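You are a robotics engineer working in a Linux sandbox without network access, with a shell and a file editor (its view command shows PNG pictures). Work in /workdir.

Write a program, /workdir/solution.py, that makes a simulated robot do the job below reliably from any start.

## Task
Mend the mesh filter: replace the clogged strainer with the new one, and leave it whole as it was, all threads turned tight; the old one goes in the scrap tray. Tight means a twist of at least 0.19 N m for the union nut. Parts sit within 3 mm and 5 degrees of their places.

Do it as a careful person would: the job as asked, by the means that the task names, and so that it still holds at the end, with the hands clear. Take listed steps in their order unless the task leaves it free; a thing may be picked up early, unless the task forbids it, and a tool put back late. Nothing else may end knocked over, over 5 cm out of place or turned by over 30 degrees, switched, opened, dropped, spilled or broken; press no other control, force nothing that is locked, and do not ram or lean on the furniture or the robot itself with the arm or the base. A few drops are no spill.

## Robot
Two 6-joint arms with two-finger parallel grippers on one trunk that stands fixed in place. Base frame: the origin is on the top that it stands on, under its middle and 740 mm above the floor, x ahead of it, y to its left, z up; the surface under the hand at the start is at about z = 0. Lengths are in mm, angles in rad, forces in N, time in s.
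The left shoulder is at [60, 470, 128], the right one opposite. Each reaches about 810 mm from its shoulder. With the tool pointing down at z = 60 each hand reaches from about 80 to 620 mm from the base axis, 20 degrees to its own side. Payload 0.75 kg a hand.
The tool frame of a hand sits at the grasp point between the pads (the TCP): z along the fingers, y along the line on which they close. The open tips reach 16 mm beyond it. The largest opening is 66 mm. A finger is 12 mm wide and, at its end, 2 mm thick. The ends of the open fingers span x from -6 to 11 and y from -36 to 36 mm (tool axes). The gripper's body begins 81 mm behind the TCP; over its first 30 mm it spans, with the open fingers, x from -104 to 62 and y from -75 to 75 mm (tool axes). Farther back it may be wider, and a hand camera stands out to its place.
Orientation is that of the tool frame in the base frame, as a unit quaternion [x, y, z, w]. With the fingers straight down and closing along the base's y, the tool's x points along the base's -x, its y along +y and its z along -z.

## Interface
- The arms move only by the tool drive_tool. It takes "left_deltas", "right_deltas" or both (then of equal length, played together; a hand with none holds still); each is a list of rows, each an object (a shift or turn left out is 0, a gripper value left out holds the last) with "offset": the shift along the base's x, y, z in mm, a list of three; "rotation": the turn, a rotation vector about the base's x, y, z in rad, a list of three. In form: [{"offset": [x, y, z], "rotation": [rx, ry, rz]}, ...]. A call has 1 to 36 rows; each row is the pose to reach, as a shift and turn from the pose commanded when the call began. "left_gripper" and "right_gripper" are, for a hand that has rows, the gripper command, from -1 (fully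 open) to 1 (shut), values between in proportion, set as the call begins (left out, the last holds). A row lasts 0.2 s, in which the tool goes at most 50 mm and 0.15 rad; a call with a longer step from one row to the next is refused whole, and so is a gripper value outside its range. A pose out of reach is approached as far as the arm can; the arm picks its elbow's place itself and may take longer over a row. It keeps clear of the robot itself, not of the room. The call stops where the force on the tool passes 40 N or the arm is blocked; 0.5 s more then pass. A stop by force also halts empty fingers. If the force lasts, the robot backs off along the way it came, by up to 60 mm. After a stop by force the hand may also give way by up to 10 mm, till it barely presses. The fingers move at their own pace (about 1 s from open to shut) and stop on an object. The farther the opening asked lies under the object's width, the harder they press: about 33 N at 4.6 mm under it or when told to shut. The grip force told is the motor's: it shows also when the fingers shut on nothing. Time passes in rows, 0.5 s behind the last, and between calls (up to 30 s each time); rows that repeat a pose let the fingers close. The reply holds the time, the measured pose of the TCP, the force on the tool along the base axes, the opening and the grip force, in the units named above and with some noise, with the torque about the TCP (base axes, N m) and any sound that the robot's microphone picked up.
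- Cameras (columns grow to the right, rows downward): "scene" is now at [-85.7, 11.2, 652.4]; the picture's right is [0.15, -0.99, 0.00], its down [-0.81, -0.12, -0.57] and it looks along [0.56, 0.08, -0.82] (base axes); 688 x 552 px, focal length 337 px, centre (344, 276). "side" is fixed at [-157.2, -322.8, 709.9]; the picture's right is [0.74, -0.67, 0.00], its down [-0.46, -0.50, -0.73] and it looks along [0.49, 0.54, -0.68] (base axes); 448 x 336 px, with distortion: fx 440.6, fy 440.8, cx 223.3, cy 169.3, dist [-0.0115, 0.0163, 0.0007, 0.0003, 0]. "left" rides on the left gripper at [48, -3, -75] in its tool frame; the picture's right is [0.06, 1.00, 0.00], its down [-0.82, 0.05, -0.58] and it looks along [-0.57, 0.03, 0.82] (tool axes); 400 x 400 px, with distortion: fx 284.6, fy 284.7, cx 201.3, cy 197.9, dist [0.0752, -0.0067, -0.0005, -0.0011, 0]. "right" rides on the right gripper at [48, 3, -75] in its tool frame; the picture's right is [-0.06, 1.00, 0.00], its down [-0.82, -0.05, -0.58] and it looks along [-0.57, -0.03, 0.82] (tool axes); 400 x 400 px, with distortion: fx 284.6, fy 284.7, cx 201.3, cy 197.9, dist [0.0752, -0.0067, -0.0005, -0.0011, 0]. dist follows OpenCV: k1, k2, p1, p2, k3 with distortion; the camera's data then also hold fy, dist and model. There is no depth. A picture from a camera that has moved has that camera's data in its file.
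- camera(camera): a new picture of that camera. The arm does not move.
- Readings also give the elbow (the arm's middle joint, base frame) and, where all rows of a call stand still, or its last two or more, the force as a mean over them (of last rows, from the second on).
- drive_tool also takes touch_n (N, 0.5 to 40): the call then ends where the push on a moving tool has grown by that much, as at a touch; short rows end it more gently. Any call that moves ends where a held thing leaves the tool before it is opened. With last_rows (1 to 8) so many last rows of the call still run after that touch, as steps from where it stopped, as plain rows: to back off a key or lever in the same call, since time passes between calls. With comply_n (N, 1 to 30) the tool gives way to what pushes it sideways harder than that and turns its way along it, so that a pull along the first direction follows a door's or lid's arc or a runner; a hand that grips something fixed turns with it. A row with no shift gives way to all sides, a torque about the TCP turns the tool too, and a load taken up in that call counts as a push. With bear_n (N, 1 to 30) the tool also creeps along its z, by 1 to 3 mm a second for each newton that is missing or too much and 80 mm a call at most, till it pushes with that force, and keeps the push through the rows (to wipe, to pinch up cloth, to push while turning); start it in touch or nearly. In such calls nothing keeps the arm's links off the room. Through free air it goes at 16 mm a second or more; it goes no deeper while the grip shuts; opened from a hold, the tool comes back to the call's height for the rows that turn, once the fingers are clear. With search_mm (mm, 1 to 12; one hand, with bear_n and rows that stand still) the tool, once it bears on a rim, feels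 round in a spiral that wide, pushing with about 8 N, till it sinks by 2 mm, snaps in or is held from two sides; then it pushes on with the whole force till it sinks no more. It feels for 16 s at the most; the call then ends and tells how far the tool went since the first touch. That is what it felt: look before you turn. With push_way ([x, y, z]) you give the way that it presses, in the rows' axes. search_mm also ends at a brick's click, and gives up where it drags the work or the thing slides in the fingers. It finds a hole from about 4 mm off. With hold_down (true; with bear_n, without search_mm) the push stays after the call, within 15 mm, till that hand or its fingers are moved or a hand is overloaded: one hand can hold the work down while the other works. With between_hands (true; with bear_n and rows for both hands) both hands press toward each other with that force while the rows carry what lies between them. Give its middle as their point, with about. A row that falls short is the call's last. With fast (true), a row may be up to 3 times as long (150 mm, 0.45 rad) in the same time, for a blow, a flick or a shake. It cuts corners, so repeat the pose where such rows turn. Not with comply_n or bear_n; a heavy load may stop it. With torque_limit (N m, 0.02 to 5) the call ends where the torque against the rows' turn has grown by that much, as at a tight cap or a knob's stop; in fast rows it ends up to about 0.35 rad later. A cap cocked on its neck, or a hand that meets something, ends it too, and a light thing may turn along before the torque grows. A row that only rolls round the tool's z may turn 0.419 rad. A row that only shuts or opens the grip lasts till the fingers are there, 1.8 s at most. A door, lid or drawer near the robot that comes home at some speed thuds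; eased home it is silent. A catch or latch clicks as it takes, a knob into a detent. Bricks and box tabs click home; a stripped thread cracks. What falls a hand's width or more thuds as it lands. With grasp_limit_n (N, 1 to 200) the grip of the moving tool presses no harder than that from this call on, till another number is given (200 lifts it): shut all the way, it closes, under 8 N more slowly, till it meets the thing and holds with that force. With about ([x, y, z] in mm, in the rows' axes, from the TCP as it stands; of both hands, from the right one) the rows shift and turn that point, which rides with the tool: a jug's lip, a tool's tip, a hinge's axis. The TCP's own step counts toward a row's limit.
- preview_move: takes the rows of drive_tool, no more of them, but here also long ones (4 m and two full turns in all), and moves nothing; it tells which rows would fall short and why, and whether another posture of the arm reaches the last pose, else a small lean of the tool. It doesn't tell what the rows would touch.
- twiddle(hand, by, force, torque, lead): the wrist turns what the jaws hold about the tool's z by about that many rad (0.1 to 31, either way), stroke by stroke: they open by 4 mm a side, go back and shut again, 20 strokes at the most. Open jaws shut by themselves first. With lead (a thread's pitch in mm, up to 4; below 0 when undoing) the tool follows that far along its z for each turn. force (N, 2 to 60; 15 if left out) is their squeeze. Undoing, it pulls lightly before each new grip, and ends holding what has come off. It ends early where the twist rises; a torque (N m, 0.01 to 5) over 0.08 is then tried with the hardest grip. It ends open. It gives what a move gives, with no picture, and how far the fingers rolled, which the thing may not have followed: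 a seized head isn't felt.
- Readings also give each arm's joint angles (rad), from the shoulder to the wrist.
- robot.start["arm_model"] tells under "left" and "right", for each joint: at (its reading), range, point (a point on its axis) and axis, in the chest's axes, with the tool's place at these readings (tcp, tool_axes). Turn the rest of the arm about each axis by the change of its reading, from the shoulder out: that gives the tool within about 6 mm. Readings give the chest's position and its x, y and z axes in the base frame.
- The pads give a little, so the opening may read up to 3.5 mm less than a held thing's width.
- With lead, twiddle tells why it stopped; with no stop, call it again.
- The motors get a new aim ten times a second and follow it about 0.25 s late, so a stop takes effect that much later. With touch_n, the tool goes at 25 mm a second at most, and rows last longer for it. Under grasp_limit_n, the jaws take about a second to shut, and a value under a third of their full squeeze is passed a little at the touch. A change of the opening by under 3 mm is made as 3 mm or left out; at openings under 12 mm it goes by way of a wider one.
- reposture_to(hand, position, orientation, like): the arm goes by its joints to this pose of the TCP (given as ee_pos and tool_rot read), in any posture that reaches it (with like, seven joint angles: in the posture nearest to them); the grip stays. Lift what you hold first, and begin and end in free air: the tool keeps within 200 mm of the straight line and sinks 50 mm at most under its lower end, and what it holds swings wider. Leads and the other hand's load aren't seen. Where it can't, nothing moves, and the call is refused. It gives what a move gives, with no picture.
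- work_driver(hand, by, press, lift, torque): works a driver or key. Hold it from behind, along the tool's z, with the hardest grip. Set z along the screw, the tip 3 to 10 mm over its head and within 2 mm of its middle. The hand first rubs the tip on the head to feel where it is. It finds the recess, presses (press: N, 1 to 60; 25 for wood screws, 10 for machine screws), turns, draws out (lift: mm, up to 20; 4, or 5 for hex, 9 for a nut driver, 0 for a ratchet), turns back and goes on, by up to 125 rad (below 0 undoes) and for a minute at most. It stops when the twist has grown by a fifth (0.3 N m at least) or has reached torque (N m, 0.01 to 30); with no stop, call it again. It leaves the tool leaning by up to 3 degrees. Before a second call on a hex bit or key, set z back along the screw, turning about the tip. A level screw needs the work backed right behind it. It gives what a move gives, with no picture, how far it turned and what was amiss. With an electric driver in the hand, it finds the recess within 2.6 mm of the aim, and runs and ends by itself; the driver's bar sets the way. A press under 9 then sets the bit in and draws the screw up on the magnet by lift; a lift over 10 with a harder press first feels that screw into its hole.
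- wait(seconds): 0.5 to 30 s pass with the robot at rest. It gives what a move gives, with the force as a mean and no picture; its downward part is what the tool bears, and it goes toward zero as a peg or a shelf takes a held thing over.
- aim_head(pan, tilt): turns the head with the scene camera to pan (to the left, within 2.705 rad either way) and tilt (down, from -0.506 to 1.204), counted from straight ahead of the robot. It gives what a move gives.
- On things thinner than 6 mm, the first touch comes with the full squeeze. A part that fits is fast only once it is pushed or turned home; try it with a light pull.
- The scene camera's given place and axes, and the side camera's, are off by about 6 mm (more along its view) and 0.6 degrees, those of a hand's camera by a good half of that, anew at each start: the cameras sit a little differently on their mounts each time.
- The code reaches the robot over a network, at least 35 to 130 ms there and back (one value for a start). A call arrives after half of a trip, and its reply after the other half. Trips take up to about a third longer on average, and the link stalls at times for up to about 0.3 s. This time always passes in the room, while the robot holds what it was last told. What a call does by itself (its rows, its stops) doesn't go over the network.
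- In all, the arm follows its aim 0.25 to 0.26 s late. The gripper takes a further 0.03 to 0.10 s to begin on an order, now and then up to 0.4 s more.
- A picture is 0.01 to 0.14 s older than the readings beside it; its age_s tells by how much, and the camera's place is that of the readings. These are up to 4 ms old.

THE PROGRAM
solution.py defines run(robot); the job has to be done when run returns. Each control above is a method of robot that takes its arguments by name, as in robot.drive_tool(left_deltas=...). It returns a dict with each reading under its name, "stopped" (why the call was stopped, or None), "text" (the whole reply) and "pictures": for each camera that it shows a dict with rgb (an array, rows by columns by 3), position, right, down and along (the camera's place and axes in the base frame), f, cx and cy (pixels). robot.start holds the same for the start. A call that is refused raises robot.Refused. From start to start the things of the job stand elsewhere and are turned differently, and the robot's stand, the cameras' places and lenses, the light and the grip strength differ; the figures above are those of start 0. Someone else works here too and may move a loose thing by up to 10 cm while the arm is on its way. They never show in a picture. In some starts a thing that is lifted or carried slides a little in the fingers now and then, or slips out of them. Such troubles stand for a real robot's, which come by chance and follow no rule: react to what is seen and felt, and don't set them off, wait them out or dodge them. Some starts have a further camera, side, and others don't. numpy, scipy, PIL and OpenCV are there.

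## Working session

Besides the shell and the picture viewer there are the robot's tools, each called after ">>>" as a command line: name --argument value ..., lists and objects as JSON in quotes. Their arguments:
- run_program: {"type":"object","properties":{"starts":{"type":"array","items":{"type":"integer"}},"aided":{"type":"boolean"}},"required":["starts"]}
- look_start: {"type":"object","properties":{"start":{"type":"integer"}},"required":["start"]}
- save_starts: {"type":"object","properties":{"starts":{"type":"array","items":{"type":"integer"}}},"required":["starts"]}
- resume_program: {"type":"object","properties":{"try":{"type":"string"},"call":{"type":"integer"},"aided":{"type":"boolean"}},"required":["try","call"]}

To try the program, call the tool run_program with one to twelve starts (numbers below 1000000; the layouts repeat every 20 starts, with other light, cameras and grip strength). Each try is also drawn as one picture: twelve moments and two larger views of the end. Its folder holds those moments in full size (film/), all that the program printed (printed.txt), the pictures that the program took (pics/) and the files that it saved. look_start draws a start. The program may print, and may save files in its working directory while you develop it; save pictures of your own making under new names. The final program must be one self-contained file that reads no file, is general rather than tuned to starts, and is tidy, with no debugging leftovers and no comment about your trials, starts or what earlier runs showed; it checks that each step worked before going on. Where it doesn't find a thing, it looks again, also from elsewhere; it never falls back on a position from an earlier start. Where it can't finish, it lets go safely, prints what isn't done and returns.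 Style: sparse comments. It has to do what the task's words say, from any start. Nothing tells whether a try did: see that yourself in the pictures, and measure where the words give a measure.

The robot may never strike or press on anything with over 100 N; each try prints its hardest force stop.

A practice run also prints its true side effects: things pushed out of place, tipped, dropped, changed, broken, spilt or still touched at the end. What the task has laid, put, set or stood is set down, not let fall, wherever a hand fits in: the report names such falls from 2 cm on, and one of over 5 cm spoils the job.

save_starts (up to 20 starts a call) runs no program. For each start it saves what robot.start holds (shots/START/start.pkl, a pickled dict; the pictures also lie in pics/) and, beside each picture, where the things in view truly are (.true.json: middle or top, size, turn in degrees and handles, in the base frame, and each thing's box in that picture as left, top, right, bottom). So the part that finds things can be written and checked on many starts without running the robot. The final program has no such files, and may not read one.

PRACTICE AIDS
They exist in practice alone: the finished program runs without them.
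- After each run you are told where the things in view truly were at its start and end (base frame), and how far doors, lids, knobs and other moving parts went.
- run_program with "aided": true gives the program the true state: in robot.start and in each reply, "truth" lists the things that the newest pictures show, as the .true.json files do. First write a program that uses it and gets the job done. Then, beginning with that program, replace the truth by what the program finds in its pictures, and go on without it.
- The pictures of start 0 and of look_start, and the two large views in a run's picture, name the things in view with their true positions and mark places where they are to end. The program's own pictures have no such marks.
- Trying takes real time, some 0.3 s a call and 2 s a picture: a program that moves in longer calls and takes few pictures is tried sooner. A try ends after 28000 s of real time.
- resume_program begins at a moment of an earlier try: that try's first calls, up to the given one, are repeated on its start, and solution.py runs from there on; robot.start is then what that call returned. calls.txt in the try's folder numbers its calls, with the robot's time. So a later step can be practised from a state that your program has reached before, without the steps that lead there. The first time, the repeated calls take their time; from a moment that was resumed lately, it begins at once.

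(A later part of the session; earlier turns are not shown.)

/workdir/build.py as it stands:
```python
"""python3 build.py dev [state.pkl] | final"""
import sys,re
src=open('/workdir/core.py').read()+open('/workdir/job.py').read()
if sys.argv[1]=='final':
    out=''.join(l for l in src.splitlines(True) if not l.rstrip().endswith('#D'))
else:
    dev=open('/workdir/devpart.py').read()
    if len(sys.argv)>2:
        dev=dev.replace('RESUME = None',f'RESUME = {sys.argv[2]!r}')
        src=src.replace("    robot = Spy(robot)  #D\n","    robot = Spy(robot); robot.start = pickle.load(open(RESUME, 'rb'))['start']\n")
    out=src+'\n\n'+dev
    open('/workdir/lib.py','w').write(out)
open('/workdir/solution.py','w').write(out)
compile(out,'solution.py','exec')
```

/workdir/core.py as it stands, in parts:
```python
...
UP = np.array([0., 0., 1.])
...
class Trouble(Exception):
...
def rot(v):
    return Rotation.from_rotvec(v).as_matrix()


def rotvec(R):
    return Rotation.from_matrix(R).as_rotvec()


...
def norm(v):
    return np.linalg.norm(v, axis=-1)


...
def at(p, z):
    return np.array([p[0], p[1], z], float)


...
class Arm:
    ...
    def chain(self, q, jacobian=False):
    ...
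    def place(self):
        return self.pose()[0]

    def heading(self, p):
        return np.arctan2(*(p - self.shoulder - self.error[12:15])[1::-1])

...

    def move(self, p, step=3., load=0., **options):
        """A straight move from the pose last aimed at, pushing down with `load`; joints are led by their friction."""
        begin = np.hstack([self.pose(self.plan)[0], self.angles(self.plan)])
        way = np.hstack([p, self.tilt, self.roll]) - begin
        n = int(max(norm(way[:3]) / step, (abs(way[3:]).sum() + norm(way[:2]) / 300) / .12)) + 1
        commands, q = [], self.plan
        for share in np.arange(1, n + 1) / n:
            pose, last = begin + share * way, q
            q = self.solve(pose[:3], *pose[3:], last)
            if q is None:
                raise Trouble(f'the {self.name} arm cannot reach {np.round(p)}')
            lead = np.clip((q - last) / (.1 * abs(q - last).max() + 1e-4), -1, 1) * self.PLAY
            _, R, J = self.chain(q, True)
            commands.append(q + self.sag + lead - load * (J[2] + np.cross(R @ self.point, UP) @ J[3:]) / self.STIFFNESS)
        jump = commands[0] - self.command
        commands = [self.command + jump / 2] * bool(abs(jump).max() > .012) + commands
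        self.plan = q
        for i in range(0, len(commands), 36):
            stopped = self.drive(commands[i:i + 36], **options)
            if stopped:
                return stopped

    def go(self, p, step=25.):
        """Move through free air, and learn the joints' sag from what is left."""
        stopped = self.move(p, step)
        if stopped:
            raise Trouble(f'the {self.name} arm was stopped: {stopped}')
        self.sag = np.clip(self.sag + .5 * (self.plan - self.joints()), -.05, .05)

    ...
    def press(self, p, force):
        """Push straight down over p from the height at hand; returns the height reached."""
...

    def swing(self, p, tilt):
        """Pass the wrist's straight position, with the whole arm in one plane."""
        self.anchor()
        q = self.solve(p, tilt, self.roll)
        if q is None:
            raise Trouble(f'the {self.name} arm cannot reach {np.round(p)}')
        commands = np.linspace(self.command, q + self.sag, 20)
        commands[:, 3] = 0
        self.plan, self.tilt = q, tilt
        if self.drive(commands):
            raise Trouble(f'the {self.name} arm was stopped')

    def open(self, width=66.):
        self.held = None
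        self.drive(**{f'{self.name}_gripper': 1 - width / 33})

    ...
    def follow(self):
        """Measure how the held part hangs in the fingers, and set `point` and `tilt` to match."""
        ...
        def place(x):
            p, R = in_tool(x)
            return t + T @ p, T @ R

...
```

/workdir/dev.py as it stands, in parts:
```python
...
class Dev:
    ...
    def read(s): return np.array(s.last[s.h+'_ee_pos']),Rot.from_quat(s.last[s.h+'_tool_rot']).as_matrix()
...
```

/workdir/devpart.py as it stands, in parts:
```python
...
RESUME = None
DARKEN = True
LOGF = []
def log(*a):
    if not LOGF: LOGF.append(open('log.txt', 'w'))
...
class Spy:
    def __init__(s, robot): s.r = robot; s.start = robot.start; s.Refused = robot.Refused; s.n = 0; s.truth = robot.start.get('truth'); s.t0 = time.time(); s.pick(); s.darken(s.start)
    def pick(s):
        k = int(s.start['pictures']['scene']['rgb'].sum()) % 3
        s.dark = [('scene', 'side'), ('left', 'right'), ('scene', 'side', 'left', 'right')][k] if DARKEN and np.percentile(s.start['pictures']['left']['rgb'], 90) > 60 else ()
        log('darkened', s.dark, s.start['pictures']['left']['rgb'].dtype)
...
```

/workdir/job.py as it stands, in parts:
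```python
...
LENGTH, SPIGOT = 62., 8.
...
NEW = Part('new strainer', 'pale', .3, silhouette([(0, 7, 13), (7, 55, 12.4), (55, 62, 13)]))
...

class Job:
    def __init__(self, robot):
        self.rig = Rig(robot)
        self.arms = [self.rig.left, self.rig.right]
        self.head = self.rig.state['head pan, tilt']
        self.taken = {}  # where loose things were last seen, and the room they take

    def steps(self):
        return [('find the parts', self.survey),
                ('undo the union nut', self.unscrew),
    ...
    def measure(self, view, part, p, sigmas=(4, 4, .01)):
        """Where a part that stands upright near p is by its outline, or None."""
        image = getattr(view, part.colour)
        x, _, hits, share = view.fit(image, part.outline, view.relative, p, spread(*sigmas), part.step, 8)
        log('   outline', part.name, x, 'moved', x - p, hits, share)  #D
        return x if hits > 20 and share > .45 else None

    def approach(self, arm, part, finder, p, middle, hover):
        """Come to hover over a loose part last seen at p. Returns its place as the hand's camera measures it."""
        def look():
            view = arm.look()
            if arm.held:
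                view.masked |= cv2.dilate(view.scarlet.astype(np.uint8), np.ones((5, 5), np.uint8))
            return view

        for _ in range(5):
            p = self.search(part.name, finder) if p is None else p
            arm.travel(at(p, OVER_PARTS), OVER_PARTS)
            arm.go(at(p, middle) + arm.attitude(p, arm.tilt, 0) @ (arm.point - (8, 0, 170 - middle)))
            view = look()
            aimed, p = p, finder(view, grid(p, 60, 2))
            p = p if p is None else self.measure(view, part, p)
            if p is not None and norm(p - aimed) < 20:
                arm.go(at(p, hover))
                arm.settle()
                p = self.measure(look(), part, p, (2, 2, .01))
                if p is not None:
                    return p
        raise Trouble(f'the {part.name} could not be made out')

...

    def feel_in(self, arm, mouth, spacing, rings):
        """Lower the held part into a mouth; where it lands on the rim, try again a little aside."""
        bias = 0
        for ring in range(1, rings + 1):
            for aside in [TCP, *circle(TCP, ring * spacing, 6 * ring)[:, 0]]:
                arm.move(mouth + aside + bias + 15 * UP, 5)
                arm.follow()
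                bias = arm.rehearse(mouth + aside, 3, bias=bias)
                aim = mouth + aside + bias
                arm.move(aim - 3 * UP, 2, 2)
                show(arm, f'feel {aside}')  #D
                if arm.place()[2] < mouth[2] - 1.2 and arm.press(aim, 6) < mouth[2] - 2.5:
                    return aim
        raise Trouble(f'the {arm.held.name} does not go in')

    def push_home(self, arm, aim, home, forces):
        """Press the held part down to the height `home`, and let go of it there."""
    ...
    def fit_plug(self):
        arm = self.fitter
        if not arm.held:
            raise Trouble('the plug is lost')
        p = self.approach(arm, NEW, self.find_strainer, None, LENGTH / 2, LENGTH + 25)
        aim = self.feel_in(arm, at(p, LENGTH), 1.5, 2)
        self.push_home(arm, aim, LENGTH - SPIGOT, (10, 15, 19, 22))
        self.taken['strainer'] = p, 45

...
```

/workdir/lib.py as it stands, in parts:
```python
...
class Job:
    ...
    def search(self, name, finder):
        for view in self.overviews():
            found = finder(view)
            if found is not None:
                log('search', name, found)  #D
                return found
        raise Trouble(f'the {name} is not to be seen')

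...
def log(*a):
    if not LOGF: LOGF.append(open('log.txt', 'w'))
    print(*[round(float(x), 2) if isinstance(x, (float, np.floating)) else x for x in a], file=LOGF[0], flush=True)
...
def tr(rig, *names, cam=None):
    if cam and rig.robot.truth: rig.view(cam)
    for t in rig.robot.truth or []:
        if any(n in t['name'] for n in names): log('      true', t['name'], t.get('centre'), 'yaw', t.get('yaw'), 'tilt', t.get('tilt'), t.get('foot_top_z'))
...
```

```bash
cd /workdir && ls runs | tail -30 && cat tt.py && awk '/===== plug the new/,/===== put the bowl/' runs/038_start1091/log.txt | cut -c1-200 | head -120
```

```text
029_start612
029_start613
029_start617
029_start619
030_start619
031_start139566
031_start218651
031_start27744
031_start305248
031_start402962
031_start493330
031_start58821
031_start650105
031_start731240
031_start771909
031_start884827
031_start916383
032_start305248
038_start1005
038_start1012
038_start1014
038_start1016
038_start1018
038_start1022
038_start1033
038_start1057
038_start1060
038_start1069
038_start1091
038_start305248
import pickle,sys
T=pickle.load(open(f'runs/{sys.argv[1]}/truth.pkl','rb'))
a,b=int(sys.argv[2]),int(sys.argv[3]); names=sys.argv[5:]; side=sys.argv[4]
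for t in T:
    if a<=t[0]<=b:
        s=f'{t[0]} {t[1][0]} {t[2]} ee{t[4] if side=="l" else t[5]} w{t[6] if side=="l" else t[7]}'
        for n in names:
            for x in t[3]:
                if n in x['name'] and 'centre' in x: s+=f" |{n} {[int(v) for v in x['centre']]} t{x['tilt']} {[int(v) for v in x['foot_top_z']]}"
        print(s)
===== plug the new strainer call 217 time 272.2 real 315
   strainer [ 406.72 -200.26    0.  ] 1.0
search new strainer [ 406.72 -200.26    0.  ]
   strainer [ 410.1  -198.88    0.  ] 0.83
   outline new strainer [ 402.06 -204.85   -0.  ] moved [-8.04 -5.97 -0.  ] 62 0.85
   outline new strainer [ 403.36 -203.42   -0.  ] moved [ 1.29  1.43 -0.  ] 32 0.68
236 follow plug foot [ 0.58 -0.02 -0.73] tilt [-0.01  0.  ] 32 0.89 w 12.6
      rehearse [-0.85 -0.46 -1.32]
      rehearse [-0.09 -0.1  -0.  ]
241 feel [0. 0. 0.] r [ 402.56 -204.32   57.  ] tilt [ 0. -0.] F [-0.3  0.2  8.6] Tz -0.04 w 12.6
242 press 6 r [ 402.39 -204.23   56.91] tilt [ 0. -0.] F [ 0.4 -0.5 13.1] Tz -0.05 w 12.6
243 press 10 r [ 401.99 -204.65   56.81] tilt [-0. -0.] F [ 2.5  2.1 16.2] Tz 0.01 w 12.6
244 press 15 r [ 401.07 -205.59   56.28] tilt [-0.01 -0.  ] F [-0.3 -1.1 21.9] Tz -0.05 w 12.6
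245 press 19 r [ 400.55 -205.8    56.17] tilt [-0.01 -0.  ] F [-0.4 -1.  28.5] Tz 0.02 w 12.6
246 press 22 r [ 398.91 -207.48   56.23] tilt [-0.03 -0.  ] F [-7.4 -7.4 32.8] Tz 0.02 w 12.6
   # 247 drive_tool stopped in row 3 (right hand): the force on the tool passed its limit at 40 N (the readings are from after the stop); the commanded pose is now the measured one
247 press 28 r [ 399.6  -207.5    56.65] tilt [-0.03 -0.01] F [-1.3 -1.2  1.3] Tz 0.04 w 12.6
248 press 0 r [ 405.21 -202.37   56.87] tilt [ 0.01 -0.  ] F [5.8 4.4 1. ] Tz 0.04 w 12.6
TROUBLE Traceback (most recent call last):
  File "solution.py", line 1193, in run
    step()
    ~~~~^^
  File "solution.py", line 1126, in fit_plug
    self.push_home(arm, aim, LENGTH - SPIGOT, (10, 15, 19, 22))
    ~~~~~~~~~~~~~~^^^^^^^^^^^^^^^^^^^^^^^^^^^^^^^^^^^^^^^^^^^^^
  File "solution.py", line 904, in push_home
    raise Trouble(f'the {arm.held.name} does not go home')
<run_path>.Trouble: the plug does not go home

248 end r [ 405.21 -202.37   56.87] tilt [ 0.01 -0.  ] F [5.8 4.4 1. ] Tz 0.04 w 12.6
248 end l [331.43 399.86 237.57] tilt [-0.01  0.  ] F [-1.1 -0.4  0.8] Tz 0.0 w 40.8
      true new strainer [417.0, -204.0, 31.0] yaw -58.0 tilt 0 [0.0, 62.0]
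      true swirl plug [418.0, -204.0, 75.0] yaw -114.0 tilt 0 [62.0, 87.0]
      true filter bowl [240.0, 172.0, 53.0] yaw -89.0 tilt 0 [0.0, 106.0]
      true light guard sleeve [240.0, 172.0, 51.0] yaw -170.0 tilt 0 [18.0, 84.0]
      true union nut [240.0, 171.0, 9.0] yaw -168.0 tilt 0 [0.0, 18.0]
      true clogged strainer [209.0, 312.0, 17.0] yaw -136.0 tilt 90 [4.0, 30.0]
      true sieve scrap None yaw -123.0 tilt None None
      true scrap tray [207.0, 316.0, 15.0] yaw -123.0 tilt 0 [0.0, 30.0]
      true filter leaflet [561.0, 61.0, 133.0] yaw -88.0 tilt 0 [0.0, 265.0]
===== plug the new strainer call 249 time 299.6 real 343
   strainer [ 408.72 -200.26    0.  ] 0.54
   strainer [ 402.72 -200.26    0.  ] 1.0
search new strainer [ 402.72 -200.26    0.  ]
   strainer [ 403.86 -202.26    0.  ] 0.88
   outline new strainer [ 401.62 -204.99   -0.  ] moved [-2.24 -2.73 -0.  ] 59 0.82
   outline new strainer [ 403.22 -203.75   -0.  ] moved [ 1.6   1.24 -0.  ] 33 0.73
276 follow plug foot [-0.06  0.07  0.1 ] tilt [-0.  0.] 33 0.94 w 12.6
      rehearse [-1.14  0.29 -1.52]
      rehearse [ 0.39 -0.45  0.58]
      rehearse [ 0.38  0.1  -0.5 ]
283 feel [0. 0. 0.] r [ 401.96 -204.5    56.93] tilt [-0.  0.] F [1.5 0.5 6.8] Tz -0.01 w 12.6
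284 press 6 r [ 401.91 -204.47   56.74] tilt [-0.  0.] F [-0.2  0.9 12.1] Tz -0.03 w 12.6
285 press 10 r [ 401.77 -204.43   56.64] tilt [-0.  0.] F [ 2.4  2.7 17.8] Tz 0.03 w 12.6
286 press 15 r [ 400.58 -205.26   56.54] tilt [-0.01  0.01] F [ 1.6  1.  22.5] Tz -0.08 w 12.6
287 press 19 r [ 399.59 -206.65   56.68] tilt [-0.02  0.  ] F [-3.1 -2.4 28.2] Tz -0.02 w 12.6
288 press 22 r [ 399.46 -206.67   56.59] tilt [-0.02  0.  ] F [-6.1 -4.4 29.7] Tz -0.03 w 12.6
289 press 28 r [ 397.43 -208.15   55.98] tilt [-0.04  0.  ] F [-9.6 -8.1 37.6] Tz 0.02 w 12.6
290 press 0 r [ 403.22 -203.53   54.9 ] tilt [-0.  0.] F [-1.2 -1.   3.4] Tz 0.0 w 12.6
===== seat the new strainer call 292 time 342.0 real 383
   outline plugged strainer [ 404.3  -202.73    1.66] moved [1.08 1.01 1.67] 42 0.72
      rehearse [-0.4   0.02 -0.53]
301 touch [ 404.3  -202.73   68.6 ] r [ 404.57 -202.62   68.46] tilt [-0.  0.] F [0.  0.1 5.6] Tz -0.06 w 18.6
302 pinch r [ 404.58 -202.72   67.94] tilt [-0.  0.] F [-1.3 -1.1  6.2] Tz -0.06 w 12.6
312 follow plugged strainer foot [ 0.3   0.14 -2.76] tilt [ 0. -0.] 33 0.8 w 12.6
      rehearse [-0.86 -1.76 -1.94]
      rehearse [0.21 0.5  0.14]
317 feel [0. 0. 0.] r [315.28  49.05  51.75] tilt [-0.01  0.  ] F [-2.9 -3.4  1.9] Tz -0.02 w 12.6
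318 press 6 r [317.23  50.04  48.7 ] tilt [-0. -0.] F [ 0.4 -0.9  6.1] Tz 0.02 w 12.6
319 press 10 r [316.04  49.66  47.52] tilt [-0.  0.] F [ 5.2 11.  16. ] Tz -0.06 w 12.6
320 press 16 r [315.07  48.2   47.45] tilt [-0.01  0.  ] F [ 1.5  2.9 21.5] Tz 0.01 w 12.6
321 press 0 r [316.57  49.94  47.67] tilt [0.   0.01] F [-1.1 -1.2  4.5] Tz -0.01 w 12.6
   outline plugged strainer [318.15  51.49  47.84] moved [ 1.43 -0.25 -2.16] 46 0.81
      true new strainer [330.0, 50.0, 81.0] yaw -31.0 tilt 0 [50.0, 112.0]
      true swirl plug [330.0, 50.0, 117.0] yaw -87.0 tilt 1 [104.0, 130.0]
===== put the bowl back call 329 time 381.3 real 415
```

```bash
cd /workdir && cat > t18.py <<'E'
import glob,re,pickle,json,numpy as np,os
for d in sorted(glob.glob('runs/0[2-9]*')):
    f=d+'/log.txt'
    if not os.path.exists(f): continue
    t=open(f).read()
    m=re.search(r'===== plug the new(.*?)===== (seat|plug|end)',t,re.S)
    if not m: continue
    s=m.group(1)
    z=[(x[0],x[1]) for x in re.findall(r'\d+ (feel|press \d+).*? [lr] \[\s*\S+\s+\S+\s+(\S+?)\s*\] tilt',s)]
    mv=re.findall(r'outline new strainer \[(.*?)\] moved \[(.*?)\]',s)
    st=int(d.split('start')[1])
    print(d[5:],'L',st%20,' '.join(f"{a[0] if a=='feel' else a[6:]}:{float(b):.1f}" for a,b in z),'| mv',np.round([float(v) for v in mv[-1][1].split()][:2],1) if mv else '')
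E
python3 t18.py | cut -c1-190
```

```text
025_start142930 L 10 f:58.3 6:56.2 12:53.6 18:53.2 23:51.2 0:50.9 | mv [0.5 0.4]
025_start200 L 0 f:58.3 6:56.3 12:54.0 18:53.6 23:53.5 0:53.6 | mv [0.1 0.1]
025_start201 L 1 f:58.1 6:57.1 12:54.5 18:53.6 23:52.7 0:52.8 | mv [0.  0.1]
025_start202 L 2 f:58.6 6:56.1 12:54.2 18:53.8 23:53.8 0:53.6 | mv [ 0.3 -0. ]
025_start206 L 6 f:60.1 6:58.6 12:56.5 18:54.5 23:54.1 0:54.2 | mv [-0.2  0.2]
025_start208 L 8 f:59.3 6:57.4 12:55.0 18:53.8 23:53.3 0:53.1 | mv [0.3 0.6]
025_start211 L 11 f:58.7 6:58.6 12:54.5 18:52.6 23:52.2 0:52.6 | mv [-0.6 -0. ]
025_start218 L 18 f:59.9 6:59.1 12:55.0 18:54.0 23:53.8 0:53.9 | mv [0.7 0.4]
025_start26587 L 7 f:59.0 6:57.0 12:54.7 18:54.3 23:54.2 0:54.3 | mv [0.2 0.1]
025_start318703 L 3 f:59.4 6:59.2 12:55.4 18:53.4 23:53.0 0:53.2 | mv [0.3 0.1]
025_start993451 L 11 f:58.2 6:57.9 12:53.9 18:51.7 23:51.5 0:52.4 | mv [-0.7 -0. ]
026_start204 L 4 f:58.6 6:57.2 10:55.4 15:53.1 19:52.6 22:52.4 0:52.9 | mv [0.4 0.4]
026_start211 L 11 f:58.6 6:58.4 10:54.8 15:53.4 19:52.0 22:51.8 0:52.1 | mv [-0.6 -0. ]
026_start218 L 18 f:59.8 6:58.1 10:55.5 15:54.3 19:53.9 22:53.9 0:53.6 | mv [0.8 0.1]
026_start303 L 3 f:59.5 6:56.7 10:53.9 15:53.3 19:52.7 22:50.9 0:51.0 | mv [-1.3 -2. ]
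026_start305 L 5 f:58.4 6:56.1 10:53.6 15:53.4 19:53.3 22:53.3 0:53.6 | mv [-0.   0.2]
026_start309 L 9 f:59.1 6:58.0 10:55.6 15:53.9 19:52.9 22:52.8 0:53.1 | mv [0.4 0.5]
026_start312 L 12 f:56.7 6:55.3 10:53.4 15:53.1 19:52.5 22:52.5 0:52.5 | mv [0.6 1. ]
026_start314 L 14 f:58.9 6:57.7 10:56.4 15:55.5 19:54.1 22:53.8 0:53.8 | mv [0.4 0.1]
026_start315 L 15 f:59.4 6:57.9 10:55.4 15:54.3 19:54.2 22:54.2 0:54.3 | mv [0.4 0.2]
026_start316 L 16 f:59.5 6:57.1 10:55.0 15:52.9 19:52.7 22:52.6 0:52.9 | mv [0.  0.4]
026_start319 L 19 f:58.8 6:55.9 10:53.6 15:53.1 19:53.1 22:52.9 0:53.0 | mv [0.6 1. ]
027_start313 L 13 f:59.1 6:58.1 10:54.8 15:52.5 19:52.1 22:52.0 0:52.3 | mv [ 0.8 -0. ]
027_start400 L 0 f:61.8 f:58.4 6:57.2 10:56.4 15:54.0 19:53.5 22:53.5 0:54.2 | mv [0.4 0.2]
027_start402 L 2 f:59.3 6:57.9 10:56.3 15:53.9 19:53.5 22:53.4 0:53.4 | mv [0.7 0.6]
027_start405 L 5 f:58.9 6:58.8 10:58.6 15:55.5 19:53.6 22:53.0 0:53.2 | mv [0.3 0.5]
027_start406 L 6 f:59.6 6:56.7 10:54.9 15:54.2 19:54.0 22:54.0 0:53.9 | mv [-0.  -0.7]
027_start407 L 7 f:59.1 6:56.7 10:55.4 15:53.9 19:53.6 22:53.6 0:53.5 | mv [0.5 0.1]
027_start408 L 8 f:59.3 6:57.3 10:56.2 15:54.7 19:53.0 22:51.3 0:51.1 | mv [0.2 0.3]
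027_start410 L 10 f:59.5 6:58.3 10:56.6 15:55.0 19:54.1 22:54.0 0:53.8 | mv [0.8 0.5]
027_start411 L 11 f:59.3 6:57.3 10:54.5 15:52.8 19:52.4 22:52.3 0:52.9 | mv [-0.4  0.2]
027_start417 L 17 f:58.1 6:57.3 10:54.9 15:52.5 19:52.2 22:52.4 0:52.6 | mv [0.2 0.4]
027_start418 L 18 f:60.4 6:60.0 f:58.9 6:58.1 10:56.9 15:55.1 19:53.3 22:53.2 0:52.6 | mv [-1.6 -2.4]
028_start303 L 3 f:58.5 6:56.6 10:54.4 15:53.8 19:53.8 22:53.7 0:53.9 | mv [-0.1 -0.4]
028_start313 L 13 f:58.8 6:58.3 10:58.0 15:54.0 19:52.5 22:52.2 0:52.3 | mv [0.3 0.2]
028_start401 L 1 f:59.1 6:57.1 10:54.8 15:54.3 19:54.4 22:54.4 0:54.3 | mv [0.6 1. ]
028_start406 L 6 f:59.2 6:58.2 10:56.2 15:54.0 19:53.7 22:52.7 0:52.3 | mv [0.2 0.6]
028_start504 L 4 f:59.1 6:57.0 10:54.0 15:53.5 19:52.7 22:52.6 0:53.0 | mv [-0.1  0.9]
028_start507 L 7 f:58.9 6:57.4 10:55.2 15:55.2 19:55.1 22:54.9 0:54.9 | mv [-0.1  0.2]
028_start509 L 9 f:59.1 6:57.1 10:53.8 15:52.4 19:52.3 22:52.4 0:52.8 | mv [0.2 0.4]
028_start511 L 11 f:59.6 6:56.0 10:54.2 15:53.2 19:53.1 22:53.0 0:53.5 | mv [-0.1 -0.3]
028_start514 L 14 f:58.8 6:56.6 10:54.6 15:53.0 19:52.5 22:52.5 0:52.5 | mv [-0.  -0.4]
028_start515 L 15 f:58.3 6:55.4 10:53.0 15:52.5 19:52.4 22:52.4 0:52.4 | mv [ 0.7 -0.1]
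028_start516 L 16 f:58.4 6:57.2 10:55.1 15:54.7 19:54.5 22:54.3 0:54.6 | mv [0.3 0.3]
028_start518 L 18 f:59.3 6:56.0 10:54.0 15:53.5 19:53.5 22:53.2 0:53.9 | mv [0.1 0. ]
029_start600 L 0 f:59.8 6:57.9 10:56.1 15:54.0 19:52.5 22:52.2 0:52.5 | mv [0.6 0.2]
029_start601 L 1 f:59.3 6:59.1 10:56.2 15:54.1 19:53.6 22:53.6 0:53.5 | mv [0.2 0.1]
029_start602 L 2 f:60.1 6:58.9 10:56.8 15:54.8 19:54.5 22:54.3 0:54.4 | mv [0.6 0.1]
029_start603 L 3 f:58.8 6:58.3 10:55.5 15:53.3 19:52.8 22:52.8 0:52.8 | mv [0.9 0.6]
029_start605 L 5 f:58.2 6:55.7 10:53.5 15:53.0 19:53.1 22:53.0 0:53.1 | mv [ 0.  -0.5]
029_start608 L 8 f:59.4 6:57.4 10:55.8 15:53.8 19:53.0 22:52.9 0:53.0 | mv [0.6 0.6]
029_start609 L 9 f:59.7 6:58.2 10:54.7 15:54.1 19:53.9 22:53.6 0:54.0 | mv [0.  0.1]
029_start610 L 10 f:60.6 6:60.1 f:59.5 6:56.9 10:54.9 15:54.5 19:54.3 22:54.3 0:54.2 | mv [0. 0.]
029_start612 L 12 f:58.2 6:57.9 10:54.5 15:52.4 19:51.9 22:51.9 0:51.6 | mv [0.1 0.2]
029_start613 L 13 f:60.0 6:58.2 10:56.1 15:54.2 19:53.5 22:53.4 0:53.5 | mv [0.5 0.1]
029_start617 L 17 f:60.2 6:59.8 f:59.7 6:58.6 10:56.3 15:54.0 19:53.6 22:53.5 0:53.5 | mv [-0.3 -0. ]
029_start619 L 19 f:60.8 6:59.7 f:57.4 6:55.9 10:53.9 15:53.4 19:52.9 22:50.0 0:49.3 | mv [0.3 0.5]
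038_start1005 L 5 f:59.3 6:57.2 10:55.9 15:53.8 19:53.4 22:53.2 0:53.1 | mv [0.1 0.2]
038_start1012 L 12 f:58.7 6:56.3 10:54.1 15:52.4 19:52.4 22:52.3 0:52.2 | mv [-0.3  0.1]
038_start1014 L 14 f:59.3 6:58.8 10:57.3 15:56.2 19:54.6 22:54.2 0:54.3 | mv [0.9 0. ]
038_start1016 L 16 f:58.9 6:57.0 10:53.8 15:53.0 19:52.7 22:52.7 0:52.6 | mv [0.4 0.4]
038_start1018 L 18 f:61.2 f:58.7 6:58.6 10:55.1 15:54.0 19:52.7 22:52.4 0:52.3 | mv [-0.2 -0.7]
038_start1022 L 2 f:58.8 6:56.4 10:54.0 15:53.7 19:53.8 22:53.7 0:53.6 | mv [-0.  -0.1]
038_start1033 L 13 f:59.6 6:56.2 10:53.2 15:51.8 19:51.6 22:51.5 0:51.4 | mv [0.8 0.2]
038_start1060 L 0 f:59.1 6:57.3 10:54.3 15:52.9 19:52.8 22:52.7 0:53.0 | mv [0.5 0. ]
038_start1069 L 9 f:58.3 6:57.3 10:54.6 15:53.2 19:52.4 22:52.4 0:52.5 | mv [0.5 0.5]
038_start1091 L 11 f:57.0 6:56.9 10:56.8 15:56.3 19:56.2 22:56.2 28:56.6 0:56.9 | mv [1.3 1.4]
038_start305248 L 8 f:59.8 6:59.5 f:59.6 6:58.4 10:55.8 15:54.0 19:53.8 22:53.2 0:53.4 | mv [0.8 0.3]
```

```bash
cd /workdir && awk '/===== find/,/===== undo/' runs/038_start1091/log.txt | cut -c1-170 | head -70; awk '/===== take out/,/===== lay the/' runs/038_start1091/log.txt | cut -c1-170
```

```text
===== find the parts call 0 time 0.0 real 0
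search filter (array([316.72,  51.74,   0.  ]), array([[ 1.  , -0.01,  0.  ],
       [ 0.01,  1.  ,  0.  ],
       [ 0.  ,  0.  ,  1.  ]]))
   tray [193.43 315.85   0.  ] 1.0
search tray [193.43 315.85   0.  ]
   strainer [ 406.72 -200.26    0.  ] 1.0
search new strainer [ 406.72 -200.26    0.  ]
   fingers 57 0.83
   plate 46 0.41 [-7.27  0.25 -5.16]
   fingers 49 0.71
   plate 96 0.83 [-6.91 -4.76 -9.44]
   fingers 44 0.64
   plate 87 0.98 [ 0.3  -1.73  1.4 ]
   fingers 62 0.9
   plate 101 0.95 [-0.46 -0.62  0.59]
   plate 90 0.95 [0.03 0.01 0.1 ]
   plate 73 0.84 [ 0.1  -0.04  0.34]
   plate 82 0.95 [ 0.24  0.17 -0.23]
   plate 86 0.92 [ 0.02  0.1  -0.26]
   fingers 60 0.87
   plate 89 0.95 [ 2.95 -2.06  1.31]
   fingers 56 0.81
   plate 83 0.95 [-2.46 -0.43 -0.78]
   fingers 53 0.77
   plate 74 0.85 [-0.47  1.8   0.53]
   plate 91 0.95 [ 0.08 -0.05 -0.24]
   plate 103 0.95 [0.09 0.14 0.22]
   plate 88 0.97 [ 0.5   0.03 -0.1 ]
   plate 97 0.84 [-0.93  0.41 -0.18]
   fingers 60 0.87
   plate 89 0.95 [ 2.53 -1.33  0.97]
   fingers 57 0.83
   plate 83 0.95 [-2.64 -0.57 -0.85]
   fingers 52 0.75
   plate 74 0.85 [-0.44  1.73  0.52]
   plate 91 0.95 [ 0.06 -0.03 -0.25]
   plate 103 0.95 [0.08 0.17 0.23]
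   plate 88 0.97 [ 0.52  0.03 -0.09]
   plate 97 0.84 [-0.88  0.3  -0.19]
   fingers 66 0.92
   plate 96 0.91 [-9.6   2.64 -4.61]
   fingers 57 0.79
   plate 82 0.88 [ 1.11 -1.28  0.36]
   fingers 61 0.85
   plate 116 0.94 [-0.68 -0.47  0.33]
   plate 89 0.97 [ 0.22  0.31 -0.09]
   plate 95 0.93 [ 0.06 -0.3  -0.23]
   fingers 61 0.84
   plate 94 0.93 [ 0.32 -0.78 -0.14]
   fingers 45 0.62
   plate 89 0.97 [-0.28  0.98 -0.23]
   fingers 72 0.99
   plate 116 0.94 [ 0.06 -0.33  0.54]
   plate 82 0.88 [-0.6  -0.02  0.4 ]
   plate 100 0.9 [-0.01  0.15 -0.18]
   fingers 61 0.84
   plate 94 0.93 [ 0.36 -0.73 -0.17]
   fingers 48 0.66
   plate 89 0.97 [-0.33  1.   -0.26]
   fingers 72 0.99
   plate 116 0.94 [ 0.12 -0.38  0.61]
   plate 82 0.88 [-0.64 -0.03  0.36]
   plate 100 0.9 [-0.    0.16 -0.18]
===== undo the union nut call 73 time 68.4 real 63
===== take out the clogged strainer and pull its plug call 155 time 186.9 real 234
search free spot [196.72 -48.26   0.  ]
   plate 17 0.89 [-0.55  0.49  0.46]
      rehearse [-0.04 -0.01  0.07]
170 touch [316.72  51.74 116.95] r [317.25  49.61 116.1 ] tilt [-0. -0.] F [1.7 1.9 4.1] Tz 0.03 w 18.9
171 pinch r [316.97  49.9  116.2 ] tilt [-0.   -0.01] F [-2.2 -4.7  2.2] Tz -0.03 w 12.3
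179 follow plugged strainer foot [ 0.88  0.13 -2.56] tilt [0. 0.] 28 0.93 w 12.3
189 pull 0 r [195.78 -52.17 183.08] tilt [-0.02 -0.  ] F [ -2.1  -8.8 -14.9] Tz 0.0 w 12.6
189  l [193.88 -51.01 209.18] tilt [ 0.02 -0.  ] F [-0.5 -0.4  7.1] Tz -0.03 w 22.8
191 pull 5 r [197.11 -50.57 183.94] tilt [-0.01 -0.01] F [ -0.1  -3.5 -13. ] Tz 0.03 w 12.6
191  l [194.71 -49.4  209.81] tilt [0.02 0.  ] F [ 0.5 -2.7  7.9] Tz -0.1 w 22.8
193 pull 10 r [198.92 -41.31 200.34] tilt [ 0.04 -0.  ] F [-0.5  2.  -2.6] Tz -0.03 w 12.6
193  l [194.22 -44.66 182.07] tilt [-0.07 -0.01] F [-0.8 -0.7  3. ] Tz 0.07 w 22.8
===== lay the clogged strainer in the tray call 197 time 253.7 real 292
```

```bash
cd /workdir && python3 tt.py 038_start1091 217 250 r plug new | cut -c1-200; cat off.py
```

```text
217 d 272.2 ee[336.7, -399.3, 281.1] w12.6 |plug [342, -400, 260] t2 [247, 273] |new [418, -203, 31] t0 [0, 62]
218 c None eeNone wNone |plug [342, -400, 260] t2 [247, 273] |new [418, -203, 31] t0 [0, 62]
219 d 275.2 ee[412.3, -198.8, 179.4] w12.6 |plug [418, -202, 158] t0 [146, 171] |new [418, -203, 31] t0 [0, 62]
220 d 276.4 ee[381.1, -222.6, 171.1] w12.6 |plug [387, -225, 150] t1 [137, 162] |new [418, -203, 31] t0 [0, 62]
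221 c None eeNone wNone |plug [387, -225, 149] t1 [137, 162] |new [418, -203, 31] t0 [0, 62]
222 c None eeNone wNone |plug [387, -225, 149] t1 [136, 162] |new [418, -203, 31] t0 [0, 62]
223 c None eeNone wNone |plug [387, -225, 149] t1 [136, 162] |new [418, -203, 31] t0 [0, 62]
224 c None eeNone wNone |plug [387, -225, 149] t1 [136, 162] |new [418, -203, 31] t0 [0, 62]
225 d 278.0 ee[407.0, -203.5, 123.8] w12.6 |plug [414, -207, 102] t0 [90, 115] |new [418, -203, 31] t0 [0, 62]
226 d 280.5 ee[409.4, -203.2, 124.0] w12.6 |plug [416, -206, 103] t1 [90, 116] |new [418, -203, 31] t0 [0, 62]
227 d 283.3 ee[408.4, -203.4, 124.9] w12.6 |plug [415, -207, 104] t0 [91, 116] |new [418, -203, 31] t0 [0, 62]
228 c None eeNone wNone |plug [415, -206, 104] t0 [91, 116] |new [418, -203, 31] t0 [0, 62]
229 c None eeNone wNone |plug [415, -206, 104] t1 [91, 116] |new [418, -203, 31] t0 [0, 62]
230 c None eeNone wNone |plug [415, -206, 104] t1 [91, 116] |new [418, -203, 31] t0 [0, 62]
231 c None eeNone wNone |plug [415, -206, 104] t1 [91, 116] |new [418, -203, 31] t0 [0, 62]
232 d 284.9 ee[410.5, -201.9, 115.9] w12.6 |plug [417, -205, 94] t1 [82, 107] |new [418, -203, 31] t0 [0, 62]
233 c None eeNone wNone |plug [417, -205, 94] t1 [82, 107] |new [418, -203, 31] t0 [0, 62]
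234 c None eeNone wNone |plug [417, -205, 94] t1 [82, 107] |new [418, -203, 31] t0 [0, 62]
235 c None eeNone wNone |plug [417, -205, 94] t1 [82, 107] |new [418, -203, 31] t0 [0, 62]
236 c None eeNone wNone |plug [417, -205, 94] t1 [82, 107] |new [418, -203, 31] t0 [0, 62]
237 d 285.9 ee[409.6, -201.3, 114.6] w12.6 |plug [416, -205, 93] t1 [81, 106] |new [418, -203, 31] t0 [0, 62]
238 d 287.5 ee[409.9, -201.5, 105.2] w12.6 |plug [417, -205, 84] t1 [71, 97] |new [418, -203, 31] t0 [0, 62]
239 d 288.4 ee[407.7, -201.7, 113.5] w12.6 |plug [414, -205, 92] t1 [79, 105] |new [418, -203, 31] t0 [0, 62]
240 d 290.0 ee[409.1, -201.9, 103.9] w12.6 |plug [416, -205, 83] t1 [70, 95] |new [418, -203, 31] t0 [0, 62]
241 d 291.4 ee[408.4, -202.7, 95.9] w12.6 |plug [415, -206, 75] t1 [62, 87] |new [418, -203, 31] t0 [0, 62]
242 d 292.3 ee[408.3, -202.7, 95.8] w12.6 |plug [415, -206, 75] t1 [62, 87] |new [418, -204, 31] t0 [0, 62]
243 d 293.5 ee[407.9, -203.0, 95.7] w12.6 |plug [415, -207, 75] t0 [62, 87] |new [418, -204, 31] t1 [0, 62]
244 d 294.6 ee[407.3, -203.9, 95.1] w12.6 |plug [414, -208, 75] t0 [62, 87] |new [417, -204, 31] t2 [0, 63]
245 d 295.8 ee[406.9, -204.1, 95.0] w12.6 |plug [413, -208, 75] t1 [62, 87] |new [417, -204, 32] t2 [0, 63]
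246 d 296.9 ee[405.7, -205.6, 95.0] w12.6 |plug [412, -209, 74] t2 [61, 88] |new [416, -205, 32] t4 [0, 64]
247 d 298.4 ee[406.6, -205.4, 95.4] w12.6 |plug [412, -209, 74] t3 [61, 88] |new [416, -205, 32] t4 [0, 64]
248 d 299.6 ee[410.9, -201.1, 95.8] w12.6 |plug [418, -204, 75] t0 [62, 87] |new [417, -204, 31] t0 [0, 62]
249 c None eeNone wNone |plug [418, -204, 75] t0 [62, 87] |new [417, -204, 31] t0 [0, 62]
250 c None eeNone wNone |plug [418, -204, 75] t0 [62, 87] |new [417, -204, 31] t0 [0, 62]
"""offline helpers"""
import json,glob,pickle,os,sys
src=open('/workdir/core.py').read()+open('/workdir/job.py').read()
exec(''.join(l for l in src.splitlines(True) if not l.rstrip().endswith('#D')))
np.set_printoptions(precision=1,suppress=True,linewidth=200)
LAY=json.load(open('/workdir/layouts.json'))
def pic(f):
    d=json.load(open(f[:-4]+'.json')); d['rgb']=cv2.imread(f)[:,:,::-1]
    return d
class A: pass
def fakejob(n):
    j=Job.__new__(Job); L=LAY[str(n%20)]
    j.arms=[A(),A()]; j.arms[0].shoulder=np.array([60,470,128.]); j.arms[1].shoulder=np.array([60,-470,128.])
    j.filter=at(L['F'],0); j.plate=(j.filter,EYE); j.taken={}
    return j,L
```

```bash
cd /workdir && cp core.py core_v8.py && cp job.py job_v8.py && python3 - <<'E'
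s=open('core.py').read()
old=s[s.index("        jump = commands[0] - self.command\n"):s.index("        self.plan = q\n        for i in range(0, len(commands), 36):")]
new="""        jump = commands[0] - self.command
        commands = self.shorten([self.command + jump / 2] * bool(abs(jump).max() > .012) + commands)
"""
s=s.replace(old,new)
s=s.replace('''    def move(self, p, step=3., load=0., **options):
''','''    def shorten(self, commands):
        """The joint commands, with more between them where a row would be too long."""
        short = [self.command]
        for q in commands:
            (p0, R0), (p1, R1) = self.chain(short[-1]), self.chain(q)
            count = int(max(norm(p1 - p0) / 45, norm(rotvec(R1 @ R0.T)) / .135)) + 1
            short.extend(np.linspace(short[-1], q, count + 1)[1:])
        return short[1:]

    def move(self, p, step=3., load=0., **options):
''')
s=s.replace('''    def swing(self, p, tilt):
''','''    def touch(self, p):
        """Come down over p till something bears the tool; returns that height."""
        for _ in range(6):
            z = self.place()[2]
            if self.press(p, 5) > z - 1:
                return self.place()[2]
        raise Trouble(f'the {self.name} hand feels nothing under it')

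    def swing(self, p, tilt):
''')
open('core.py','w').write(s)

s=open('job.py').read()
s=s.replace('''        """Come to hover over a loose part last seen at p. Returns its place as the hand's camera measures it."""
        def look():
            view = arm.look()
            if arm.held:
                view.masked |= cv2.dilate(view.scarlet.astype(np.uint8), np.ones((5, 5), np.uint8))
            return view

''','''        """Come to hover over a loose part last seen at p. Returns its place as the hand's camera measures it."""
''')
s=s.replace("            view = look()\n            aimed","            view = look_past_plug(arm)\n            aimed")
s=s.replace("p = self.measure(look(), part, p, (2, 2, .01))","p = self.measure(look_past_plug(arm), part, p, (2, 2, .01))")
s=s.replace('''class Job:
''','''def look_past_plug(arm):
    view = arm.look()
    if arm.held:
        view.masked |= cv2.dilate(view.scarlet.astype(np.uint8), np.ones((5, 5), np.uint8))
    return view


class Job:
''')
s=s.replace('''    def feel_in(self, arm, mouth, spacing, rings):
        """Lower the held part into a mouth; where it lands on the rim, try again a little aside."""''','''    def feel_in(self, arm, mouth, spacing, rings, depth=2.5):
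        """Lower the held part that deep into a mouth; where it lands on the rim, try again a little aside."""''')
s=s.replace("if arm.place()[2] < mouth[2] - 1.2 and arm.press(aim, 6) < mouth[2] - 2.5:","if arm.place()[2] < mouth[2] - depth / 2 and arm.press(aim, 6) < mouth[2] - depth:")
s=s.replace('''        aim = self.feel_in(arm, at(p, LENGTH), 1.5, 2)
        self.push_home(arm, aim, LENGTH - SPIGOT, (10, 15, 19, 22))
''','''        # A touch on the rim tells its height, on which the camera's measure of its place depends.
        arm.follow()
        beside = p + 5 * rot(arm.heading(p) * UP)[:, 1]
        arm.move(at(beside, LENGTH + 12), 5)
        arm.move(at(beside, LENGTH + 4))
        rim = arm.touch(beside)
        tr(self.rig, 'plug', 'new')  #D
        arm.go(at(beside, rim + 25), 6)
        p = self.measure(look_past_plug(arm), NEW, at(p, rim - LENGTH), (3, 3, .01))
        if p is None or abs(p[2]) > 10:
            raise Trouble('the new strainer is not where it was seen')
        aim = self.feel_in(arm, at(p, rim), 1.5, 2, 1.2)
        self.push_home(arm, aim, rim - SPIGOT, (10, 15, 19, 22))
''')
open('job.py','w').write(s)
E
diff job_v8.py job.py; ls runs/038_start1091/ runs/038_start1057; grep ===== runs/038_start1091/log.txt runs/038_start1057/log.txt
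```

```text
26a27,33
> def look_past_plug(arm):
>     view = arm.look()
>     if arm.held:
>         view.masked |= cv2.dilate(view.scarlet.astype(np.uint8), np.ones((5, 5), np.uint8))
>     return view
> 
> 
141,146d147
<         def look():
<             view = arm.look()
<             if arm.held:
<                 view.masked |= cv2.dilate(view.scarlet.astype(np.uint8), np.ones((5, 5), np.uint8))
<             return view
< 
151c152
<             view = look()
---
>             view = look_past_plug(arm)
157c158
<                 p = self.measure(look(), part, p, (2, 2, .01))
---
>                 p = self.measure(look_past_plug(arm), part, p, (2, 2, .01))
235,236c236,237
<     def feel_in(self, arm, mouth, spacing, rings):
<         """Lower the held part into a mouth; where it lands on the rim, try again a little aside."""
---
>     def feel_in(self, arm, mouth, spacing, rings, depth=2.5):
>         """Lower the held part that deep into a mouth; where it lands on the rim, try again a little aside."""
246c247
<                 if arm.place()[2] < mouth[2] - 1.2 and arm.press(aim, 6) < mouth[2] - 2.5:
---
>                 if arm.place()[2] < mouth[2] - depth / 2 and arm.press(aim, 6) < mouth[2] - depth:
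483,484c484,496
<         aim = self.feel_in(arm, at(p, LENGTH), 1.5, 2)
<         self.push_home(arm, aim, LENGTH - SPIGOT, (10, 15, 19, 22))
---
>         # A touch on the rim tells its height, on which the camera's measure of its place depends.
>         arm.follow()
>         beside = p + 5 * rot(arm.heading(p) * UP)[:, 1]
>         arm.move(at(beside, LENGTH + 12), 5)
>         arm.move(at(beside, LENGTH + 4))
>         rim = arm.touch(beside)
>         tr(self.rig, 'plug', 'new')  #D
>         arm.go(at(beside, rim + 25), 6)
>         p = self.measure(look_past_plug(arm), NEW, at(p, rim - LENGTH), (3, 3, .01))
>         if p is None or abs(p[2]) > 10:
>             raise Trouble('the new strainer is not where it was seen')
>         aim = self.feel_in(arm, at(p, rim), 1.5, 2, 1.2)
>         self.push_home(arm, aim, rim - SPIGOT, (10, 15, 19, 22))
runs/038_start1057:
calls.txt
film
film.png
log.txt
pics
printed.txt
solution.py
state_0.pkl
state_134.pkl
state_175.pkl
state_176.pkl
state_177.pkl
state_178.pkl
state_58.pkl
state_98.pkl
truth.pkl
views.pkl

runs/038_start1091/:
calls.txt
film
film.png
log.txt
pics
printed.txt
solution.py
state_0.pkl
state_116.pkl
state_155.pkl
state_197.pkl
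state_217.pkl
state_249.pkl
state_292.pkl
state_329.pkl
state_396.pkl
state_73.pkl
truth.pkl
views.pkl
runs/038_start1091/log.txt:===== find the parts call 0 time 0.0 real 0
runs/038_start1091/log.txt:===== undo the union nut call 73 time 68.4 real 63
runs/038_start1091/log.txt:===== set the bowl aside call 116 time 146.3 real 187
runs/038_start1091/log.txt:===== take out the clogged strainer and pull its plug call 155 time 186.9 real 234
runs/038_start1091/log.txt:===== lay the clogged strainer in the tray call 197 time 253.7 real 292
runs/038_start1091/log.txt:===== plug the new strainer call 217 time 272.2 real 315
runs/038_start1091/log.txt:===== plug the new strainer call 249 time 299.6 real 343
runs/038_start1091/log.txt:===== seat the new strainer call 292 time 342.0 real 383
runs/038_start1091/log.txt:===== put the bowl back call 329 time 381.3 real 415
runs/038_start1091/log.txt:===== tighten the union nut call 396 time 449.9 real 509
runs/038_start1091/log.txt:===== end call 453 time 541.5 real 662
runs/038_start1057/log.txt:===== find the parts call 0 time 0.0 real 0
runs/038_start1057/log.txt:===== undo the union nut call 58 time 62.9 real 55
runs/038_start1057/log.txt:===== set the bowl aside call 98 time 139.4 real 182
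runs/038_start1057/log.txt:===== take out the clogged strainer and pull its plug call 134 time 176.9 real 233
runs/038_start1057/log.txt:===== lay the clogged strainer in the tray call 175 time 237.8 real 291
runs/038_start1057/log.txt:===== lay the clogged strainer in the tray call 176 time 237.8 real 292
runs/038_start1057/log.txt:===== lay the clogged strainer in the tray call 177 time 237.8 real 293
runs/038_start1057/log.txt:===== lay the clogged strainer in the tray call 178 time 237.8 real 294
runs/038_start1057/log.txt:===== end call 194 time 258.2 real 317
```

```bash
cd /workdir && head -1 runs/038_start1091/log.txt; head -1 runs/038_start1057/log.txt; python3 - <<'E'
s=open('devpart.py').read()
s=s.replace("    def pick(s):\n","    def pick(s):\n        if RESUME: s.dark = FORCE_DARK; return\n")
s=s.replace("LOGF = []","LOGF = []\nFORCE_DARK = ('scene', 'side', 'left', 'right')")
open('devpart.py','w').write(s)
E
sed -n 215,222p runs/038_start1091/calls.txt | cut -c1-120; python3 build.py dev /workdir/runs/038_start1091/state_217.pkl
```

```text
darkened ('left', 'right') uint8
darkened ('left', 'right') uint8
215 268.5 s camera
216 270.3 s drive_tool
217 272.2 s drive_tool
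218 272.2 s camera
219 275.2 s drive_tool
220 276.4 s drive_tool
221 276.4 s camera
222 276.5 s camera
```

```bash
cd /workdir && sed -i "s/^FORCE_DARK = .*/FORCE_DARK = ('left', 'right')/" devpart.py && python3 build.py dev /workdir/runs/038_start1091/state_217.pkl
```

```text
(no output)
```

>>> resume_program --try "038_start1091" --call 217 --aided true

```text
start 1091: the program ran to its end; ended at 517 s after 212 calls; force stops 0; side effects: none; picture: runs/039_start1091/film.png
truly, at the start (base frame, mm): new strainer middle [418.0, -203.0, 31.0], turned -58.0 degrees; swirl plug middle [330.0, 50.0, 117.0], turned -90.0 degrees; filter bowl middle [330.0, 50.0, 103.0], turned -90.0 degrees; light guard sleeve middle [330.0, 50.0, 99.0], turned -90.0 degrees; union nut middle [330.0, 50.0, 57.0], turned -90.0 degrees; sieve scrap top [208.0, 317.0, 4.0], turned -123.0 degrees; scrap tray middle [208.0, 317.0, 15.0], turned -123.0 degrees; filter leaflet middle [561.0, 61.0, 133.0], turned -88.0 degrees
truly, at the end (base frame, mm): new strainer middle [330.0, 50.0, 81.0], turned -31.0 degrees; swirl plug middle [330.0, 50.0, 117.0], turned -86.0 degrees; filter bowl middle [330.0, 50.0, 103.0], turned -30.0 degrees; light guard sleeve middle [330.0, 50.0, 99.0], turned -164.0 degrees; union nut middle [330.0, 50.0, 57.0], turned -165.0 degrees; clogged strainer middle [209.0, 312.0, 17.0], turned -136.0 degrees; sieve scrap top [207.0, 316.0, 4.0], turned -123.0 degrees; scrap tray middle [207.0, 316.0, 15.0], turned -123.0 degrees; filter leaflet middle [561.0, 61.0, 133.0], turned -88.0 degrees
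```

```bash
cd /workdir && ls runs | tail -3 && awk '/===== plug the new/,/===== put the bowl/' runs/039_start1091/log.txt | cut -c1-170
```

```text
038_start1091
038_start305248
039_start1091
===== plug the new strainer call 218 time 273.3 real 1
   strainer [ 406.72 -200.26    0.  ] 1.0
search new strainer [ 406.72 -200.26    0.  ]
   strainer [ 410.72 -198.46    0.  ] 0.83
   outline new strainer [ 401.69 -205.03   -0.  ] moved [-9.03 -6.57 -0.  ] 59 0.81
   outline new strainer [ 403.38 -203.7    -0.  ] moved [ 1.69  1.33 -0.  ] 37 0.76
237 follow plug foot [ 0.43 -0.02 -0.59] tilt [-0.01  0.  ] 31 0.86 w 12.6
240 press 5 r [ 396.93 -201.54   60.46] tilt [-0.02  0.  ] F [0.  0.2 1.2] Tz 0.04 w 12.6
241 press 5 r [ 397.33 -200.72   57.23] tilt [-0.01  0.  ] F [-0.3  0.9  9.6] Tz 0.0 w 12.6
242 press 5 r [ 398.33 -200.2    56.8 ] tilt [-0.01  0.  ] F [-1.1 -0.8 11.9] Tz 0.04 w 12.6
      true new strainer [418.0, -203.0, 31.0] yaw -58.0 tilt 0 [0.0, 62.0]
      true swirl plug [411.0, -202.0, 75.0] yaw -114.0 tilt 0 [62.0, 87.0]
   outline new strainer [ 404.67 -202.66   -5.2 ] moved [1.29 1.04 0.  ] 39 0.83
252 follow plug foot [-0.1   0.03  0.09] tilt [-0.  0.] 32 0.89 w 12.6
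      rehearse [-0.79 -1.73 -1.11]
      rehearse [ 0.17 -0.38  0.3 ]
257 feel [0. 0. 0.] r [ 404.75 -202.47   55.18] tilt [0.01 0.  ] F [2.3 0.8 8.7] Tz -0.01 w 12.6
258 press 6 r [ 403.08 -203.03   53.34] tilt [-0.  0.] F [0.9 1.5 9. ] Tz 0.0 w 12.6
259 press 10 r [ 401.68 -204.06   50.75] tilt [-0.01  0.01] F [ 3.3  2.6 15.6] Tz -0.04 w 12.6
260 press 15 r [ 401.01 -204.93   49.36] tilt [-0.02  0.01] F [-0.8 -1.4 19.6] Tz -0.03 w 12.6
261 press 19 r [ 400.95 -204.72   48.81] tilt [-0.02  0.01] F [-5.5 -4.2 23.9] Tz 0.07 w 12.6
262 press 22 r [ 401.4  -204.16   48.31] tilt [-0.03  0.01] F [-5.  -3.5 28.7] Tz -0.01 w 12.6
263 press 0 r [ 405.71 -201.34   48.75] tilt [0.01 0.01] F [2.4 1.5 9.2] Tz 0.0 w 12.6
===== seat the new strainer call 265 time 312.3 real 38
   outline plugged strainer [ 407.51 -199.67   -4.76] moved [2.83 2.99 0.43] 30 0.53
      rehearse [-0.63 -1.24 -0.22]
      rehearse [ 0.33 -0.09 -0.5 ]
276 touch [ 407.51 -199.67   62.17] r [ 407.41 -199.71   64.39] tilt [0. 0.] F [-1.4  0.8  9.1] Tz 0.02 w 18.6
277 pinch r [ 408.14 -199.67   64.48] tilt [ 0.   -0.01] F [-0.7 -0.8 10.4] Tz 0.0 w 12.6
289 follow plugged strainer foot [-1.57  0.1  -0.24] tilt [-0.  0.] 27 0.64 w 12.6
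      rehearse [-0.99 -1.98 -6.92]
      rehearse [-0.29  0.64  2.23]
      rehearse [0.24 0.14 1.84]
      rehearse [ 0.33 -0.09 -0.67]
298 feel [0. 0. 0.] r [317.54  51.42  55.84] tilt [ 0.01 -0.  ] F [0.3 1.5 4.3] Tz -0.01 w 12.6
299 press 6 r [315.74  48.21  48.2 ] tilt [-0.01 -0.  ] F [-0.5 -2.6  1.6] Tz 0.01 w 12.6
300 press 10 r [315.58  48.    47.2 ] tilt [-0.01 -0.  ] F [ 2.8  7.  14.3] Tz 0.02 w 12.6
301 press 16 r [315.35  47.73  46.9 ] tilt [-0.01 -0.  ] F [ 6.9 12.6 22.1] Tz 0.02 w 12.6
302 press 0 r [316.48  49.6   47.02] tilt [-0.  0.] F [-0.4  1.   3.6] Tz 0.03 w 12.6
   outline plugged strainer [318.28  51.47  47.88] moved [ 1.56 -0.27 -2.12] 46 0.82
      true new strainer [330.0, 50.0, 81.0] yaw -31.0 tilt 0 [50.0, 112.0]
      true swirl plug [330.0, 50.0, 117.0] yaw -86.0 tilt 0 [104.0, 129.0]
===== put the bowl back call 310 time 364.8 real 81
```

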